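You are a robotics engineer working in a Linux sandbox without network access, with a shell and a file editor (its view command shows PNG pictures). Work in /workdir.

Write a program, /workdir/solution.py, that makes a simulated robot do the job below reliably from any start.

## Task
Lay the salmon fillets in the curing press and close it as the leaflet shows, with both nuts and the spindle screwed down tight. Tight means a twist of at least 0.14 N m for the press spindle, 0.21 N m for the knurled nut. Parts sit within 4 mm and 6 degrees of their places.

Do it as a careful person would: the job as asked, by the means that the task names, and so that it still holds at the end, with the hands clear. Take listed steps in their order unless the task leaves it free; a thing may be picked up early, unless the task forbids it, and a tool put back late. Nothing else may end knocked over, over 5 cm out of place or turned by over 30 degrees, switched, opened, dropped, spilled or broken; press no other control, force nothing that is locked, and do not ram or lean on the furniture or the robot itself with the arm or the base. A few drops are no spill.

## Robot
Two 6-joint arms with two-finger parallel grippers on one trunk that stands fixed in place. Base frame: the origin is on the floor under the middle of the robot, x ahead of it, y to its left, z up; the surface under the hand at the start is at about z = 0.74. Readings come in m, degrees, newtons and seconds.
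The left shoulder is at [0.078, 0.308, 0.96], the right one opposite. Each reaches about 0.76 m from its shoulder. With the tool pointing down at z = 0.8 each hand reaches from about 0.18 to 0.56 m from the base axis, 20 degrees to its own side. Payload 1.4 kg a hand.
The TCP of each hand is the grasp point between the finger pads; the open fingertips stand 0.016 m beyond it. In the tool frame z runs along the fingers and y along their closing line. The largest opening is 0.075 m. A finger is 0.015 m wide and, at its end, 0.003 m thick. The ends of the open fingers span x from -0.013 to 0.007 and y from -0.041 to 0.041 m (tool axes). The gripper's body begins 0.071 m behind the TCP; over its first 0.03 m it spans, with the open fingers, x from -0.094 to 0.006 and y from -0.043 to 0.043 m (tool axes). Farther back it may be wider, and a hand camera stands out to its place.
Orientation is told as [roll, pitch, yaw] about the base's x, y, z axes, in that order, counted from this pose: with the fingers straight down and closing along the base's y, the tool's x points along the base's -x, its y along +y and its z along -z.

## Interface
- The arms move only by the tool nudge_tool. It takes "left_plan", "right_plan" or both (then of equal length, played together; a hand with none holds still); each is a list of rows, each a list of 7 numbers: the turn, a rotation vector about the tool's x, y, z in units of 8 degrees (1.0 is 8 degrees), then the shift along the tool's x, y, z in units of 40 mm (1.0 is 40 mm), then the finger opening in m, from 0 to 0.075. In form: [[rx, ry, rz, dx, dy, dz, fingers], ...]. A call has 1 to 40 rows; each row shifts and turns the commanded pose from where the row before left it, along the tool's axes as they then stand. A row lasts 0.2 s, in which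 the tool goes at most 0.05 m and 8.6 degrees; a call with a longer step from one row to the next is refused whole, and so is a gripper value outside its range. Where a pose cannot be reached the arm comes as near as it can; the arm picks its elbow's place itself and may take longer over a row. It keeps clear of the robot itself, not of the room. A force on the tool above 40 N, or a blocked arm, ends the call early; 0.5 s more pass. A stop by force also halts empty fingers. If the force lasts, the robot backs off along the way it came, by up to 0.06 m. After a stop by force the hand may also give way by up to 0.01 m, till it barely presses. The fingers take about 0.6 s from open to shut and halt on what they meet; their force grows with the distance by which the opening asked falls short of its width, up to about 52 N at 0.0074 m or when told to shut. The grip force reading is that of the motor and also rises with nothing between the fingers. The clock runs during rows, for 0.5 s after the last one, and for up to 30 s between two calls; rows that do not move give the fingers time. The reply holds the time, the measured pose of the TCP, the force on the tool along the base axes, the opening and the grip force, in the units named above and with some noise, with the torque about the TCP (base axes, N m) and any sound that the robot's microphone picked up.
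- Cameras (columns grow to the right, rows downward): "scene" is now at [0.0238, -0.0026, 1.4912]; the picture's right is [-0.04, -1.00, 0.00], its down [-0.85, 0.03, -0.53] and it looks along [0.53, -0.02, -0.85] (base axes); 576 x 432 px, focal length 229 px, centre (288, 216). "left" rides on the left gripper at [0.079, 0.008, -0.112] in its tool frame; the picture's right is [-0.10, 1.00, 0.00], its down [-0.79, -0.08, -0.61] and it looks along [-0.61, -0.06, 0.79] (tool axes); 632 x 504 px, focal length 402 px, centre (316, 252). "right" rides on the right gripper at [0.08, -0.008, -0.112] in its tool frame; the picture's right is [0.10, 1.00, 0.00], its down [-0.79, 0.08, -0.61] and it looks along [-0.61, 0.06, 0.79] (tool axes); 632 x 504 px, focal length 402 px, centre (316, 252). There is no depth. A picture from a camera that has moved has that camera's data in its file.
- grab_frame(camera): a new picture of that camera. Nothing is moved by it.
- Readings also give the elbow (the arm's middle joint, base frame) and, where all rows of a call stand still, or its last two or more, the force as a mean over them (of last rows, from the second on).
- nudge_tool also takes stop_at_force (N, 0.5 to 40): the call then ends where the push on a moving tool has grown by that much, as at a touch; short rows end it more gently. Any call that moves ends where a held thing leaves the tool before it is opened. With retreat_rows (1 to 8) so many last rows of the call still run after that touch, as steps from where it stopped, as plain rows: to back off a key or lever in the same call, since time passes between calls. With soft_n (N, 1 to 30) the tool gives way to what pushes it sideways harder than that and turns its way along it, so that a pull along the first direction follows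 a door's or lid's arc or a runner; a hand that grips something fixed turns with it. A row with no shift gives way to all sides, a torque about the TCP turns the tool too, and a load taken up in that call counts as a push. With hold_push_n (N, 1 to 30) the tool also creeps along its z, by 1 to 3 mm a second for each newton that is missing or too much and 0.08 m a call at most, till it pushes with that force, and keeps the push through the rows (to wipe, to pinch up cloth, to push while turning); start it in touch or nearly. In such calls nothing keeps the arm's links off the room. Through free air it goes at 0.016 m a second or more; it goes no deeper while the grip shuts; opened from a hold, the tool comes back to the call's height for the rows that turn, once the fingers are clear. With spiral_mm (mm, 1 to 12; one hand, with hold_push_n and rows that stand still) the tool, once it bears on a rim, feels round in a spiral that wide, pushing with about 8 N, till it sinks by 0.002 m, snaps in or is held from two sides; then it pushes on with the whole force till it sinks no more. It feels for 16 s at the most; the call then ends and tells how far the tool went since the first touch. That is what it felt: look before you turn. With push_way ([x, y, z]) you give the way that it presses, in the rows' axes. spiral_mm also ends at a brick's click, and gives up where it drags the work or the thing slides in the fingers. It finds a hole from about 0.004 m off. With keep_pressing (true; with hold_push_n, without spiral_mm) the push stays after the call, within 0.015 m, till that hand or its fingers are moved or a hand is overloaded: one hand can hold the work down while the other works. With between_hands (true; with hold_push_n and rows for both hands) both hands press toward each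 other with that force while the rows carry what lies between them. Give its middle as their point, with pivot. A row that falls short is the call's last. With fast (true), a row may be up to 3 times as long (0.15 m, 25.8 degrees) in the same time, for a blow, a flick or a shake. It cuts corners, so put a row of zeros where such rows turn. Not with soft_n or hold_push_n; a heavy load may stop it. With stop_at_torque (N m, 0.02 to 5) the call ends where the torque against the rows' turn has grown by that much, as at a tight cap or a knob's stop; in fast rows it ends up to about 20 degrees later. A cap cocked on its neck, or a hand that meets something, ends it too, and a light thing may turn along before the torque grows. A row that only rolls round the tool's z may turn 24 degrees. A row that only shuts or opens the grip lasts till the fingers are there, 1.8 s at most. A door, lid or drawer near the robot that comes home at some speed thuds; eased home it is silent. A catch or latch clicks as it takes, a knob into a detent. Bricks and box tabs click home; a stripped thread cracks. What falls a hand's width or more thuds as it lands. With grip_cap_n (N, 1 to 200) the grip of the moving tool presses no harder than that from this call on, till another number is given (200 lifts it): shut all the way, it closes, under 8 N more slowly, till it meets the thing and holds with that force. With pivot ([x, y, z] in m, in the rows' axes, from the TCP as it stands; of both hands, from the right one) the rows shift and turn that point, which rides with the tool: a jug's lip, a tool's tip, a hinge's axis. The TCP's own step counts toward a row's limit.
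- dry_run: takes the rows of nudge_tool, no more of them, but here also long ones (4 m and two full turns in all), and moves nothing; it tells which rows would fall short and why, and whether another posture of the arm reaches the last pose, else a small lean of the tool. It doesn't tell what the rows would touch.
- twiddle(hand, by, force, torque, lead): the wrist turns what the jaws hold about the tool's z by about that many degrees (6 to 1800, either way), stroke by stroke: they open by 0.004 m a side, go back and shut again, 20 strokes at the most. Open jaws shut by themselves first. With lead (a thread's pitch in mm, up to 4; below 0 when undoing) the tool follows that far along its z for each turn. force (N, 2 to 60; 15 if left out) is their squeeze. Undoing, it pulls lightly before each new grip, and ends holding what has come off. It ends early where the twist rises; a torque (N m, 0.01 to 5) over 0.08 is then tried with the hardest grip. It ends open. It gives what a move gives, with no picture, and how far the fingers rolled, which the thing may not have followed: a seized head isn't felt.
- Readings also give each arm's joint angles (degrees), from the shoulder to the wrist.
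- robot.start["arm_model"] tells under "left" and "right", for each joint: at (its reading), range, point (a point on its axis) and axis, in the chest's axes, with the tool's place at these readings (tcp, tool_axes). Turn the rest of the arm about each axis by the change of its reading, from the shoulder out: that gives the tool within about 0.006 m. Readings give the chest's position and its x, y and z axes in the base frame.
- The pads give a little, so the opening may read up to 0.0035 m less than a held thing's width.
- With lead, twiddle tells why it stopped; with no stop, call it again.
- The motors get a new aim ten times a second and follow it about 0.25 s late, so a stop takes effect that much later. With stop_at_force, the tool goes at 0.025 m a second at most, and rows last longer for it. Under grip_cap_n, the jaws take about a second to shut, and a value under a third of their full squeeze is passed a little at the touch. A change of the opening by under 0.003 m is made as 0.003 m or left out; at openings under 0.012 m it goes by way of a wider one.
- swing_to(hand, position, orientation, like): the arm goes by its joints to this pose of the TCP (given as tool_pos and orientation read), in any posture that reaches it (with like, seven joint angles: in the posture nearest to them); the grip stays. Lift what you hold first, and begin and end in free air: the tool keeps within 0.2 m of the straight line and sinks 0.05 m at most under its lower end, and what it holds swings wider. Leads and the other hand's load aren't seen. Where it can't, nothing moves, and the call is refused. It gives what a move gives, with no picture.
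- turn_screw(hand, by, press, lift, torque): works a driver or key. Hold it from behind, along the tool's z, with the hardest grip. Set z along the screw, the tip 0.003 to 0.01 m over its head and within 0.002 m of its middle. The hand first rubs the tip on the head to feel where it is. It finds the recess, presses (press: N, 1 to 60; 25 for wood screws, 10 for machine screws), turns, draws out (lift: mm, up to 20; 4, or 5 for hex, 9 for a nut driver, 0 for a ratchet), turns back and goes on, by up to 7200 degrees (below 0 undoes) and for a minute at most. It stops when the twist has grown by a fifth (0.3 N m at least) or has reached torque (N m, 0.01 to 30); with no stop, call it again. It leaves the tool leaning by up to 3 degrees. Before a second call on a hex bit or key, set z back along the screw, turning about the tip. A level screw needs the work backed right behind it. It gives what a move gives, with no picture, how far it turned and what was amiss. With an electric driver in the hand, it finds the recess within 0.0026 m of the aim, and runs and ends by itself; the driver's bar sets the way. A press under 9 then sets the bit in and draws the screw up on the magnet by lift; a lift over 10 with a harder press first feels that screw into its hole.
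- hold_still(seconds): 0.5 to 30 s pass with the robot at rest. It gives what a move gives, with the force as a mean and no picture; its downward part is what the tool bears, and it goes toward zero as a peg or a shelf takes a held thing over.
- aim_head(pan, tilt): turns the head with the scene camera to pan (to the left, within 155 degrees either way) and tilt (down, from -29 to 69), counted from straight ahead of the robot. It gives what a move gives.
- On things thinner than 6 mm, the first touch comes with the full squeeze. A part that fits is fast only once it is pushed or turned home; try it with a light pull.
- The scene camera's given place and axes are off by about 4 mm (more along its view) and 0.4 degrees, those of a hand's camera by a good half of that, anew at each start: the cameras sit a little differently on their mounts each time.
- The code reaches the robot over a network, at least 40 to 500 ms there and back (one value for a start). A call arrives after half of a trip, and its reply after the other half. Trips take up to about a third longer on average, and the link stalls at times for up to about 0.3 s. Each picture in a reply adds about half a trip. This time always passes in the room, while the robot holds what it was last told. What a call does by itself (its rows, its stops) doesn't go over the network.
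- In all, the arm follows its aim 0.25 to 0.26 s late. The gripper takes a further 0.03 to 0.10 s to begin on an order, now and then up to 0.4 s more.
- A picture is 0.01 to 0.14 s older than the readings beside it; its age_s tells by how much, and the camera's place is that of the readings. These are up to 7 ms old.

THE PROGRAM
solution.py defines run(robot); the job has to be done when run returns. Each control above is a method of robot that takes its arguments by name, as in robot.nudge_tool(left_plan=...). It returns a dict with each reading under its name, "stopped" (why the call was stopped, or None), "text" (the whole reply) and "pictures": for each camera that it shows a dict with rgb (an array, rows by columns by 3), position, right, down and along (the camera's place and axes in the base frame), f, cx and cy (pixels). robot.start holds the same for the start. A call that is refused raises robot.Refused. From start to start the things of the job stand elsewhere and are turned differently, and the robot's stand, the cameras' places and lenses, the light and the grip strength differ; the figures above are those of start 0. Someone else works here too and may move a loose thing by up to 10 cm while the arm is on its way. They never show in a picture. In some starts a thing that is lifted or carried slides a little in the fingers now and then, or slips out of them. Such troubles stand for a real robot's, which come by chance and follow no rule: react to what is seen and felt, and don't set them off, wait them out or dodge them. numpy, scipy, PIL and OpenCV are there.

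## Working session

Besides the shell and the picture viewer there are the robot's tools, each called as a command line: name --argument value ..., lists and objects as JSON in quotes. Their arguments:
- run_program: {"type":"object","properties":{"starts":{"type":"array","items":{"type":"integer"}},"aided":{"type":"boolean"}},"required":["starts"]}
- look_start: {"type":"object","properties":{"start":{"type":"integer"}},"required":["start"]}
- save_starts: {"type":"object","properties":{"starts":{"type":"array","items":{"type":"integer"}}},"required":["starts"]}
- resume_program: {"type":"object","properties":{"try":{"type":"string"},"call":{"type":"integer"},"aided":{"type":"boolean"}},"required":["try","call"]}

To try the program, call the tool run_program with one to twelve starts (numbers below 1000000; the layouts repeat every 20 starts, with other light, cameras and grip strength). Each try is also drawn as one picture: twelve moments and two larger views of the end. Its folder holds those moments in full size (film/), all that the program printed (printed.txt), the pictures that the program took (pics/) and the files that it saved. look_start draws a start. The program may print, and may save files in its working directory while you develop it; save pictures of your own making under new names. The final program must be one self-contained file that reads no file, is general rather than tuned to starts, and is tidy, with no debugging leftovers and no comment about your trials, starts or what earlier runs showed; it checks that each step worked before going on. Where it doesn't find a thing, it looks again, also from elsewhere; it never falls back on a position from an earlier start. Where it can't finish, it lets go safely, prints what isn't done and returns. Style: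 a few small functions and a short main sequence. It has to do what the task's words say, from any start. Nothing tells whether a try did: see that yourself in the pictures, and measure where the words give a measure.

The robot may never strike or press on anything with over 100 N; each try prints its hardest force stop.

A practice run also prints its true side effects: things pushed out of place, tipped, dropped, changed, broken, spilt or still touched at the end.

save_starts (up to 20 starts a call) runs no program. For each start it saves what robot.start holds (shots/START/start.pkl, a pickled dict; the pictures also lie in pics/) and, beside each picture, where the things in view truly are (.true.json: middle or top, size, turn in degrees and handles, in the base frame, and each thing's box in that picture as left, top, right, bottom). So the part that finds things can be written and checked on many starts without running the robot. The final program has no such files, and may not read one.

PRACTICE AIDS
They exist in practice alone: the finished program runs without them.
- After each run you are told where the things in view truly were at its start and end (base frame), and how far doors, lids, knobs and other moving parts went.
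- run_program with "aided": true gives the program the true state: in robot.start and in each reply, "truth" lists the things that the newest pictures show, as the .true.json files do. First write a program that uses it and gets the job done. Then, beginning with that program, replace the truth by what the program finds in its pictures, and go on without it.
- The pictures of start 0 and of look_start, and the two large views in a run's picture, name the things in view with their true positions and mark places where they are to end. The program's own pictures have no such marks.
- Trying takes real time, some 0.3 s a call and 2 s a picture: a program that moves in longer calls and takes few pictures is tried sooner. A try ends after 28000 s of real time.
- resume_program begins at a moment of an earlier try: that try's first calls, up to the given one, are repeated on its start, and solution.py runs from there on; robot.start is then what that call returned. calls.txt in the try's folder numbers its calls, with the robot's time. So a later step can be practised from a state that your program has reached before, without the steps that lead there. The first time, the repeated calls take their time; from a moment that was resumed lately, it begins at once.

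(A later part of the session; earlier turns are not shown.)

run_program --starts '[3,4,8,10]' --aided true

```text
start 3: the program ran to its end; ended at 1492 s after 787 calls; force stops 1, the hardest at 47 N; side effects: cure sachet is still touched; picture: runs/022_start3/film.png
truly, at the start (base frame, m): press base middle [0.517, 0.053, 0.822], turned -79.0 degrees; curing dish middle [0.435, 0.352, 0.758], turned -92.0 degrees; drain rack middle [0.568, 0.343, 0.769], turned -90.0 degrees; salmon fillet middle [0.743, -0.125, 0.753], turned 132.0 degrees; lemon slice middle [0.458, -0.331, 0.753], turned 6.0 degrees; cucumber slice middle [0.469, -0.446, 0.745], turned -91.0 degrees; salmon fillet middle [0.403, -0.2, 0.761], turned 73.0 degrees; lemon slice middle [0.384, -0.429, 0.745], turned 82.0 degrees; cucumber slice middle [0.553, -0.355, 0.745], turned -49.0 degrees; juniper sachet middle [0.353, 0.006, 0.749], turned -57.0 degrees; press plate middle [0.579, -0.201, 0.753], turned -87.0 degrees; thrust cap middle [0.766, -0.368, 0.748], turned 156.0 degrees; press beam middle [0.652, 0.04, 0.75], turned -90.0 degrees; collar middle [0.664, 0.408, 0.744], turned -109.0 degrees; collar middle [0.666, 0.223, 0.744], turned -115.0 degrees; press spindle middle [0.615, -0.434, 0.756], turned 0.0 degrees
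truly, at the end (base frame, m): press base middle [0.517, 0.053, 0.822], turned -79.0 degrees; curing dish middle [0.518, 0.052, 0.782], turned 102.0 degrees; drain rack middle [0.521, 0.049, 0.797], turned -77.0 degrees; salmon fillet middle [0.525, 0.008, 0.789], turned 101.0 degrees; lemon slice middle [0.458, -0.331, 0.753], turned 6.0 degrees; cucumber slice middle [0.469, -0.446, 0.745], turned -91.0 degrees; salmon fillet middle [0.51, 0.092, 0.789], turned 102.0 degrees; lemon slice middle [0.384, -0.429, 0.745], turned 82.0 degrees; cucumber slice middle [0.553, -0.355, 0.745], turned -49.0 degrees; juniper sachet middle [0.41, 0.434, 0.77], turned -69.0 degrees; press plate middle [0.579, -0.201, 0.753], turned -87.0 degrees; thrust cap middle [0.766, -0.368, 0.748], turned 156.0 degrees; press beam middle [0.652, 0.04, 0.75], turned -90.0 degrees; collar middle [0.664, 0.408, 0.744], turned -109.0 degrees; collar middle [0.666, 0.223, 0.744], turned -115.0 degrees; press spindle middle [0.615, -0.434, 0.756], turned 0.0 degrees
.py", line 1712, in install
    raise Trouble(f'the {task.kind.name} is not in its place')
<run_path>.Trouble: the juniper sachet is not in its place

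start 4: the program ran to its end; ended at 1142 s after 622 calls; force stops 0; side effects: none; picture: runs/022_start4/film.png
truly, at the start (base frame, m): press base middle [0.488, 0.037, 0.822], turned -91.0 degrees; curing dish middle [0.37, 0.308, 0.758], turned -92.0 degrees; drain rack middle [0.5, 0.312, 0.769], turned -90.0 degrees; salmon fillet middle [0.354, -0.168, 0.761], turned -83.0 degrees; lemon slice middle [0.424, -0.321, 0.753], turned 94.0 degrees; cucumber slice middle [0.31, -0.453, 0.745], turned 149.0 degrees; salmon fillet middle [0.367, -0.242, 0.761], turned -77.0 degrees; lemon slice middle [0.31, -0.372, 0.749], turned -46.0 degrees; cucumber slice middle [0.518, -0.433, 0.745], turned 21.0 degrees; juniper sachet middle [0.315, 0.044, 0.749], turned 113.0 degrees; press plate middle [0.522, -0.215, 0.753], turned -90.0 degrees; thrust cap middle [0.709, -0.184, 0.748], turned 73.0 degrees; press beam middle [0.602, 0.04, 0.75], turned -90.0 degrees; collar middle [0.596, 0.408, 0.744], turned 97.0 degrees; collar middle [0.611, 0.234, 0.744], turned -105.0 degrees; press spindle middle [0.719, -0.285, 0.756], turned 68.0 degrees
truly, at the end (base frame, m): press base middle [0.488, 0.038, 0.822], turned -91.0 degrees; curing dish middle [0.487, 0.039, 0.782], turned 88.0 degrees; drain rack middle [0.489, 0.036, 0.797], turned 88.0 degrees; salmon fillet middle [0.491, 0.079, 0.789], turned -91.0 degrees; lemon slice middle [0.424, -0.321, 0.753], turned 94.0 degrees; cucumber slice middle [0.31, -0.453, 0.745], turned 149.0 degrees; salmon fillet middle [0.487, -0.011, 0.789], turned -90.0 degrees; lemon slice middle [0.31, -0.372, 0.749], turned -46.0 degrees; cucumber slice middle [0.518, -0.433, 0.745], turned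 21.0 degrees; juniper sachet middle [0.434, 0.258, 0.749], turned -97.0 degrees; press plate middle [0.522, -0.215, 0.753], turned -90.0 degrees; thrust cap middle [0.709, -0.184, 0.748], turned 73.0 degrees; press beam middle [0.602, 0.04, 0.75], turned -90.0 degrees; collar middle [0.596, 0.408, 0.744], turned 97.0 degrees; collar middle [0.611, 0.234, 0.744], turned -105.0 degrees; press spindle middle [0.719, -0.285, 0.756], turned 68.0 degrees
.py", line 1712, in install
    raise Trouble(f'the {task.kind.name} is not in its place')
<run_path>.Trouble: the juniper sachet is not in its place

start 8: the program ran to its end; ended at 1849 s after 992 calls; force stops 0; side effects: cure nut0 is still touched; picture: runs/022_start8/film.png
truly, at the start (base frame, m): press base middle [0.513, 0.095, 0.822], turned -87.0 degrees; curing dish middle [0.416, 0.36, 0.758], turned -93.0 degrees; drain rack middle [0.565, 0.36, 0.769], turned -94.0 degrees; salmon fillet middle [0.44, -0.097, 0.761], turned 101.0 degrees; cucumber slice middle [0.387, -0.395, 0.745], turned 90.0 degrees; salmon fillet middle [0.365, -0.228, 0.761], turned -32.0 degrees; lemon slice middle [0.472, -0.345, 0.751], turned 124.0 degrees; cucumber slice middle [0.745, -0.196, 0.745], turned 124.0 degrees; juniper sachet middle [0.368, 0.117, 0.749], turned -168.0 degrees; press plate middle [0.568, -0.152, 0.753], turned -91.0 degrees; press beam middle [0.653, 0.106, 0.75], turned -92.0 degrees; collar middle [0.447, 0.508, 0.744], turned 60.0 degrees; collar middle [0.662, 0.36, 0.744], turned -90.0 degrees; press spindle middle [0.675, -0.106, 0.756], turned 89.0 degrees; knurled nut middle [0.351, 0.213, 0.748], turned -81.0 degrees; knurled nut middle [0.391, -0.024, 0.748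], turned -48.0 degrees
truly, at the end (base frame, m): press base middle [0.51, 0.084, 0.822], turned -84.0 degrees; curing dish middle [0.416, 0.36, 0.758], turned -93.0 degrees; drain rack middle [0.565, 0.36, 0.769], turned -94.0 degrees; salmon fillet middle [0.44, -0.097, 0.761], turned 101.0 degrees; lemon slice middle [0.549, -0.3, 0.745], turned 12.0 degrees; cucumber slice middle [0.387, -0.395, 0.745], turned 90.0 degrees; salmon fillet middle [0.365, -0.228, 0.761], turned -32.0 degrees; lemon slice middle [0.472, -0.345, 0.751], turned 124.0 degrees; cucumber slice middle [0.745, -0.196, 0.745], turned 124.0 degrees; juniper sachet middle [0.368, 0.117, 0.749], turned -168.0 degrees; press plate middle [0.568, -0.152, 0.753], turned -91.0 degrees; thrust cap middle [0.747, -0.278, 0.748], turned 124.0 degrees; press beam middle [0.509, 0.084, 0.878], turned -84.0 degrees; collar middle [0.498, 0.202, 0.892], turned -180.0 degrees; press spindle middle [0.675, -0.106, 0.756], turned 89.0 degrees; knurled nut middle [0.498, 0.201, 0.905], turned -44.0 degrees
<run_path>.Trouble: the left arm was stopped: stopped in row 28 (left hand): the held thing left the tool; the commanded pose is now the measured one

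start 10: the program ran to its end; ended at 1327 s after 681 calls; force stops 0; side effects: none; picture: runs/022_start10/film.png
truly, at the start (base frame, m): press base middle [0.477, 0.058, 0.822], turned -86.0 degrees; curing dish middle [0.369, 0.365, 0.758], turned -86.0 degrees; drain rack middle [0.517, 0.315, 0.769], turned -90.0 degrees; salmon fillet middle [0.765, -0.238, 0.753], turned -157.0 degrees; lemon slice middle [0.328, -0.166, 0.753], turned 157.0 degrees; cucumber slice middle [0.311, -0.371, 0.753], turned -68.0 degrees; salmon fillet middle [0.362, -0.256, 0.761], turned -64.0 degrees; lemon slice middle [0.348, -0.442, 0.745], turned 91.0 degrees; cucumber slice middle [0.588, -0.438, 0.745], turned -116.0 degrees; juniper sachet middle [0.324, 0.115, 0.749], turned 109.0 degrees; press plate middle [0.509, -0.202, 0.753], turned -94.0 degrees; thrust cap middle [0.474, -0.334, 0.748], turned -60.0 degrees; press beam middle [0.602, 0.04, 0.75], turned -90.0 degrees; collar middle [0.514, 0.444, 0.744], turned -9.0 degrees; collar middle [0.606, 0.267, 0.744], turned 56.0 degrees; press spindle middle [0.462, -0.405, 0.756], turned -76.0 degrees
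truly, at the end (base frame, m): press base middle [0.486, 0.061, 0.822], turned -89.0 degrees; curing dish middle [0.369, 0.365, 0.758], turned -86.0 degrees; drain rack middle [0.517, 0.315, 0.769], turned -90.0 degrees; salmon fillet middle [0.765, -0.238, 0.753], turned -157.0 degrees; lemon slice middle [0.328, -0.166, 0.753], turned 157.0 degrees; cucumber slice middle [0.311, -0.371, 0.753], turned -68.0 degrees; salmon fillet middle [0.362, -0.256, 0.761], turned -64.0 degrees; lemon slice middle [0.348, -0.442, 0.745], turned 91.0 degrees; cucumber slice middle [0.588, -0.438, 0.745], turned -116.0 degrees; juniper sachet middle [0.324, 0.115, 0.749], turned 109.0 degrees; press plate middle [0.509, -0.202, 0.753], turned -94.0 degrees; thrust cap middle [0.474, -0.334, 0.748], turned -60.0 degrees; press beam middle [0.486, 0.061, 0.878], turned -89.0 degrees; collar middle [0.484, 0.179, 0.892], turned -95.0 degrees; press spindle middle [0.462, -0.405, 0.756], turned -76.0 degrees; knurled nut middle [0.483, 0.179, 0.905], turned -159.0 degrees
```

```bash
cd /workdir; grep -v "look\|view\|trim" runs/022_start10/log.txt | sed 's/  */ /g' | cut -c1-190 | grep -v "shut at" | head -120
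```

```text
[ 32 70.9] SNAP survey
[ 34 76.2] TAKE beam [602.1 34.8 740. ] left cost 4.0 tilt 50 swing 0 open 51 at [50. -0. 11.]
[ 73 145.1] creep [ 0. 0. -10.] went [ 1.3 -0.4 -12.2] F [ 7.1 0.1 -0.5] -> [-6.3 0.2 -2.5]
[ 82 156.2] creep [ 0. 0. -10.] went [-1.6 -2.3 -9. ] F [ 5.5 -1. -1.4] -> [-1. 1.4 0.5]
[ 92 173.4] SEATED beam [-0. 0. -0.1] turn 0.4 lean 0.2
[ 93 174.9] SNAP 6 press beam
[ 93 174.9] SEATED beam [-0. 0. -0.1] turn 0.4 lean 0.2
[ 96 181.0] TAKE collar [605.2 260.1 740. ] left cost 2.0 tilt 30 swing 0 open 41 at [0. 0. 5.2]
[125 227.4] creep [ 0. 0. -10.] went [ 1.9 -1.4 -5. ] F [ 3.6 -3.1 -0.1] -> [-0.5 1. 3.9]
[159 274.6] creep [ 0. 0. -10.] went [ 1.7 -1.6 -7.4] F [ 2.6 -1.7 2.7] -> [-7. 5.6 -0.2]
[179 301.6] creep [ 0. 0. -10.] went [ 2.1 -3.9 -5.5] F [-7.1 5.9 -1.4] -> [-6.5 5. 1.1]
[187 311.0] creep [ 0. 0. -10.] went [ 0.1 -0.3 -8.5] F [-6.1 6.7 -2.1] -> [-3.5 4.2 -0.7]
[201 330.4] creep [ 0. 0. -10.] went [ 0.1 -1.3 -8.5] F [ 6.9 -5.1 0.1] -> [-5.3 4.4 -1.4]
[245 391.8] creep [ 0. 0. -10.] went [ 1.9 -0.1 -6.6] F [-5.7 5.1 -2.3] -> [-2.9 2.7 0.8]
[282 441.9] creep [ 0. 0. -10.] went [-0.2 -2.4 -8.7] F [ 5.3 -4.8 1.4] -> [-6.8 6.6 1.4]
[299 463.8] creep [ 0. 0. -10.] went [ -1.4 1. -10.7] F [-6.9 5.9 -2.7] -> [-6. 6.3 -1.3]
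[309 480.5] SEATED collar [0.1 0.3 0. ] turn 0.1 lean 0.2
[310 482.1] SNAP 7 collar
[312 488.1] TAKE collar [514. 437.1 739.8] left cost 1.5 tilt 10 swing -0 open 41 at [0. 0. 5.2]
[364 567.6] creep [ 0. 0. -10.] went [ -1.2 0.6 -11. ] F [-1.3 0.7 -1.9] -> [ 2.3 -0.9 1.9]
[374 584.7] SEATED collar [-0.1 0.6 -0.2] turn -0.3 lean 0.1
[375 586.3] SNAP 7 collar
[375 586.3] SEATED collar [-0.1 0.2 -0. ] turn 0.1 lean 1.0
[375 586.3] SEATED collar [-0.1 0.6 -0.2] turn -0.3 lean 0.1
[378 596.8] TAKE nut [324.9 -34.9 740.1] right cost 0.3 tilt 20 swing -0 open 43 at [ 0. 0. 10.]
[437 685.5] BASE MOVED nudge_tool (0.478, 0.058, 0.822, -86.0)
[437 685.5] creep [ 0. 0. -8.] went [-0.3 0.2 -5.1] F [6.8 3.8 0.6] -> [-3.9 -3.2 -0.9]
[441 691.7] creep [0. 0. 5.] went [-0.2 0.1 2. ] F [5.4 2.7 7.2] -> [ 2.3 1.5 -6.4]
[444 694.2] creep [ 0. 0. -1.] went [-0.3 -0. -1.6] F [ 2.3 1.5 -6.4] -> [-7.5 -5.5 -6.3]
[450 708.0] SEATED nut [ 0.3 -0.4 -1.1] turn 0.1 lean 0.1
[451 709.5] SNAP 8 knurled nut
[453 714.2] TAKE nut [327.3 33.7 740.1] left cost 0.2 tilt 10 swing 0 open 43 at [ 0. 0. 10.]
[476 757.1] creep [ 0. 0. -8.] went [ 0.4 -0.5 -5. ] F [ 7.1 -2.2 -0.8] -> [-2.2 1.4 1.4]
[480 763.7] creep [0. 0. 5.] went [ 0.3 -0.8 1.2] F [ 6.6 -2.3 4.2] -> [ 5.8 -1.2 -4.8]
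[483 766.2] creep [ 0. 0. -1.] went [-0. 0.3 -1.9] F [ 5.8 -1.2 -4.8] -> [-7.4 2.8 -2.8]
[489 781.4] SEATED nut [-0.4 -0.7 -2.2] turn 0.1 lean 0.0
[490 783.1] SNAP 8 knurled nut
[490 783.1] SEATED nut [ 0.3 -0.4 -1.1] turn 0.1 lean 0.1
[490 783.1] SEATED nut [-0.4 -0.7 -2.2] turn 0.1 lean 0.0
[490 783.1] SWEEP right 10 -140 tilt 150.0
[497 806.7] stroke 0 True at [1.5 1.1 0.2] az -140.0 F [-6.3 -6.4 0. ] Mz 0.137 (0.08) dev [ 0.1 0.2 -0.2 0.7 0.8 0.8] w28.3 
[503 823.5] stroke 1 True at [-0.2 -0.2 0.6] az -140.1 F [-6. -6. 0.3] Mz 0.107 (0.07) dev [ 0.1 0.7 -0.8 1.3 0.2 0.5] w27.3 
[511 843.5] stroke 2 True at [ 1.1 0.5 -1.4] az -140.0 F [-5.4 -5.7 -0.5] Mz 0.103 (0.06) dev [ 0.1 0.3 -0.2 0.6 0.9 0.9] w29.1 
[518 861.4] stroke 3 True at [ 1.3 0.9 -1.1] az -139.5 F [-5. -5.6 1. ] Mz 0.115 (0.07) dev [ 0. 0.8 -1.1 1.2 0.7 1.4] w28.9 
[524 878.8] stroke 4 True at [ 1.2 0.7 -0.5] az -140.0 F [-6.2 -5.3 0.4] Mz 0.117 (0.07) dev [ 0.1 -0.2 0.7 0. 1. 0.5] w27.3 
[530 895.6] stroke 5 True at [1.3 0.8 0.3] az -139.6 F [-4.8 -5.1 -0.9] Mz 0.142 (0.10) dev [-0. -0.2 0.8 0.1 0.6 1. ] w28.9 
[536 912.4] stroke 6 True at [0.9 0.6 0.2] az -139.5 F [-5.4 -5.4 0.1] Mz 0.102 (0.06) dev [ 0.1 0.2 -0. 0.7 0.7 1.2] w29.1 
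[542 929.8] stroke 7 True at [1.2 1. 1. ] az -139.6 F [-5.8 -4.3 0.5] Mz 0.114 (0.07) dev [-0. 0.3 0.2 0.4 0.6 0.9] w27.3 
[547 939.9] BASE MOVED nudge_tool (0.478, 0.058, 0.822, -87.0)
[548 947.9] stroke 8 True at [-0.9 -0.9 1.4] az -139.6 F [-4.2 -6. 0.5] Mz 0.095 (0.07) dev [ 0. -0.1 0.8 0.1 -0.1 1.1] w27.0 
[556 975.2] stroke 9 True at [0.2 0.2 0. ] az -139.9 F [-5.1 -5.2 -0.7] Mz 0.116 (0.08) dev [-0.1 -0. 0.9 -0.2 0.2 0.7] w28.6 
[564 1002.1] stroke 10 True at [0.6 0.1 0.8] az -139.9 F [-5.3 -6. 0.2] Mz 0.141 (0.10) dev [-0.1 -0.4 1.6 -0.9 0.3 0.8] w29.1 
[573 1034.6] stroke 11 True at [1. 0.5 2. ] az -139.1 F [-6.6 -5.4 -1.8] Mz 0.357 (0.31) dev [-0.2 -0.3 1.6 -1. 0.8 1.8] w28.6 
[574 1035.8] SNAP stopped
[575 1037.4] more 0 at [0.5 0.2 1.9] az -140.2 F [-6.6 -6.2 0.2] Mz 0.385 (0.34) dev [-0.4 -0.2 1.4 -0.8 0.6 1.7] w28.6 
[576 1039.5] more 1 at [0. 0.1 1.9] az -141.3 F [-6.6 -5.6 -1.6] Mz 0.349 (0.31) dev [-0.3 -0.4 1.7 -1.1 0.7 1.6] w28.9 
[577 1042.0] more 2 at [-0.2 0.1 2.1] az -142.2 F [-6.9 -5.4 -0.5] Mz 0.378 (0.34) dev [-0.3 -0.3 1.6 -1. 0.7 1.8] w28.9 
[578 1044.9] more 3 at [0.5 0.1 2.3] az -143.3 F [-6.5 -6.2 -0.3] Mz 0.375 (0.33) dev [-0.4 -0.7 2.3 -1.5 0.6 1.6] w28.9 
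[579 1048.3] more 4 at [ 0.5 -0. 2.5] az -144.2 F [-6.2 -6.7 -0.4] Mz 0.314 (0.27) dev [-0.4 -0.3 1.7 -1. 0.7 1.8] w28.9 
[580 1051.9] more 5 at [0.6 0.1 2.9] az -145.5 F [-5.3 -4.3 -0.4] Mz 0.315 (0.28) dev [-0.4 -1. 3. -2. 0.6 1.4] w29.1 
[581 1056.0] more 6 at [-0.1 0.1 2.8] az -146.2 F [-7. -6. -0.3] Mz 0.321 (0.28) dev [-0.3 -0.4 1.9 -1.2 0.6 1.8] w29.1 
[582 1060.4] more 7 at [-0.2 -0.1 3.1] az -147.7 F [4.5 3.4 4.5] Mz 0.234 (0.26) dev [-0.6 -0.8 2.6 -1.9 -0.2 0.9] w29.1 
[584 1062.0] BASE MOVED nudge_tool (0.479, 0.059, 0.822, -86.0)
[592 1090.7] stroke 12 True at [ 1.9 -0.8 2.6] az -138.5 F [-5.2 -5.1 -0.5] Mz 0.390 (0.35) dev [-0.5 -0.2 1.3 -0.4 0.5 1.8] w28.1 
[593 1091.8] SNAP stopped
[594 1093.5] more 0 at [ 1.4 -1.2 2.6] az -139.3 F [-6.6 -6. -0.2] Mz 0.364 (0.32) dev [-0.5 -0.2 1.4 -0.8 0.6 1.7] w28.3 
[595 1095.3] more 1 at [ 1. -1.3 2.7] az -140.1 F [-6.2 -5.9 -0.6] Mz 0.408 (0.37) dev [-0.5 -0.3 1.7 -0.9 0.6 2. ] w28.3 
[601 1102.0] SNAP tight
[601 1102.0] SWEEP left 0 -220 tilt 169.99999999999997
[608 1123.7] stroke 0 True at [ 1.6 -0.5 0.6] az 140.5 F [ 7.1 -1.5 -0.2] Mz 0.097 (0.12) dev [-0. -0.3 0.2 0.8 -0. -1. ] w27.3 
[615 1146.3] stroke 1 True at [ 2.3 -1. -3. ] az 140.3 F [-4.5 1.3 -3.2] Mz 0.099 (0.08) dev [ 0.1 -0.8 1.1 -0.4 0.4 -0.9] w27.6 
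[622 1169.2] BASE MOVED nudge_tool (0.48, 0.059, 0.822, -86.0)
[622 1169.2] stroke 2 True at [ 1.1 -2.3 -1.5] az 140.5 F [-5.5 0.9 -5. ] Mz 0.058 (0.04) dev [ 0. -0.5 0.7 -0.2 0.2 -1.2] w27.3 
[629 1192.2] stroke 3 True at [ 2. -2.4 -0.6] az 140.3 F [ 5.6 -1.7 3. ] Mz 0.045 (0.07) dev [-0. -0.6 0.9 -0.2 0.1 -1.2] w27.3 
[636 1215.1] stroke 4 True at [ 1.5 -1.9 -0.8] az 140.7 F [-3.4 1.7 -1.8] Mz 0.075 (0.06) dev [-0. -0.7 1.1 -0.4 -0. -1.3] w27.3 
[643 1238.1] BASE MOVED nudge_tool (0.481, 0.059, 0.822, -87.0)
[643 1238.1] stroke 5 True at [ 1.8 -3.8 0.5] az 140.6 F [-5.2 2.2 -7.5] Mz 0.107 (0.08) dev [ 0.1 -1. 1.1 -0.4 -0.3 -1.1] w27.3 
[657 1275.0] BASE MOVED nudge_tool (0.482, 0.06, 0.822, -87.0)
[657 1275.0] stroke 6 True at [ 2.4 -5.1 1.1] az 140.6 F [-7. 2.1 -0.3] Mz 0.070 (0.03) dev [ 0.1 -0.6 1.2 -0.7 -0.2 -1.2] w27.3 
[671 1312.2] BASE MOVED nudge_tool (0.486, 0.061, 0.822, -89.0)
[672 1315.4] ! nudge_tool stopped in row 10 (left hand): the torque grew by the amount asked; the commanded pose is now the measured one
[672 1315.4] stroke 7 False at [ 2.2 -7.1 0.7] az -141.4 F [-0.2 2.1 -0.5] Mz -0.018 (-0.03) dev [0. 0. 0. 0. 0. 0.] w27.6 
[673 1316.5] SNAP stopped
[674 1318.4] more 0 at [ 1.7 -6.9 1.3] az -141.6 F [ 8.9 -1.5 1.1] Mz 0.204 (0.24) dev [ 0.1 -0.2 -0.1 0.9 -1.8 -2.2] w27.6 
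[675 1320.7] more 1 at [ 1.1 -6.7 0.4] az -141.8 F [-5.8 4.5 0.3] Mz 0.436 (0.40) dev [ 0.1 0.4 -0.5 1.2 -1.9 -3.1] w27.6 
[681 1327.3] SNAP tight
[681 1327.3] END cpu 82
```

```bash
cd /workdir && ls && wc -l src/* && cat build.sh
```

```text
base.py
build.sh
calib.pkl
dev.py
dims.py
ed.py
finger.pkl
kin.py
lib.py
m.sh
main0.py
mock.py
mont.py
mount.pkl
o1.txt
o2.txt
pics
runs
shots
solution.py
src
src_v1
src_v2
src_v3
start0
surv.pkl
t1.py
t10.py
t11.py
t12.py
t13.py
t14.py
t15.py
t16.py
t17.py
t18.py
t19.py
t2.py
t20.py
t21.py
t22.py
t23.py
t24.py
t26.py
t3.py
t4.py
t5.py
t6.py
t7.py
t8.py
t9.py
tr.py
vis.py
x1.py
x2.py
x3.py
x4.py
x5.py
x6.py
x7.py
x8.py
  236 src/a_geom.py
  248 src/b_see.py
  131 src/c_arm.py
  201 src/d_world.py
  141 src/e_move.py
  329 src/f_plan.py
  141 src/g_cell.py
  168 src/h_skill.py
   48 src/i_screw.py
   68 src/m_main.py
 1711 total
#!/bin/bash
# build.sh [experiment.py]: dev build; with "final" the plain program
cd /workdir
if [ "$1" = final ]; then cat src/*.py > solution.py; else (echo "import os; os.environ['OMP_NUM_THREADS']=os.environ['OPENBLAS_NUM_THREADS']='1'"; cat src/*.py dev.py $1) > solution.py; fi
python3 -c "import ast;ast.parse(open('solution.py').read())" && wc -l solution.py
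```

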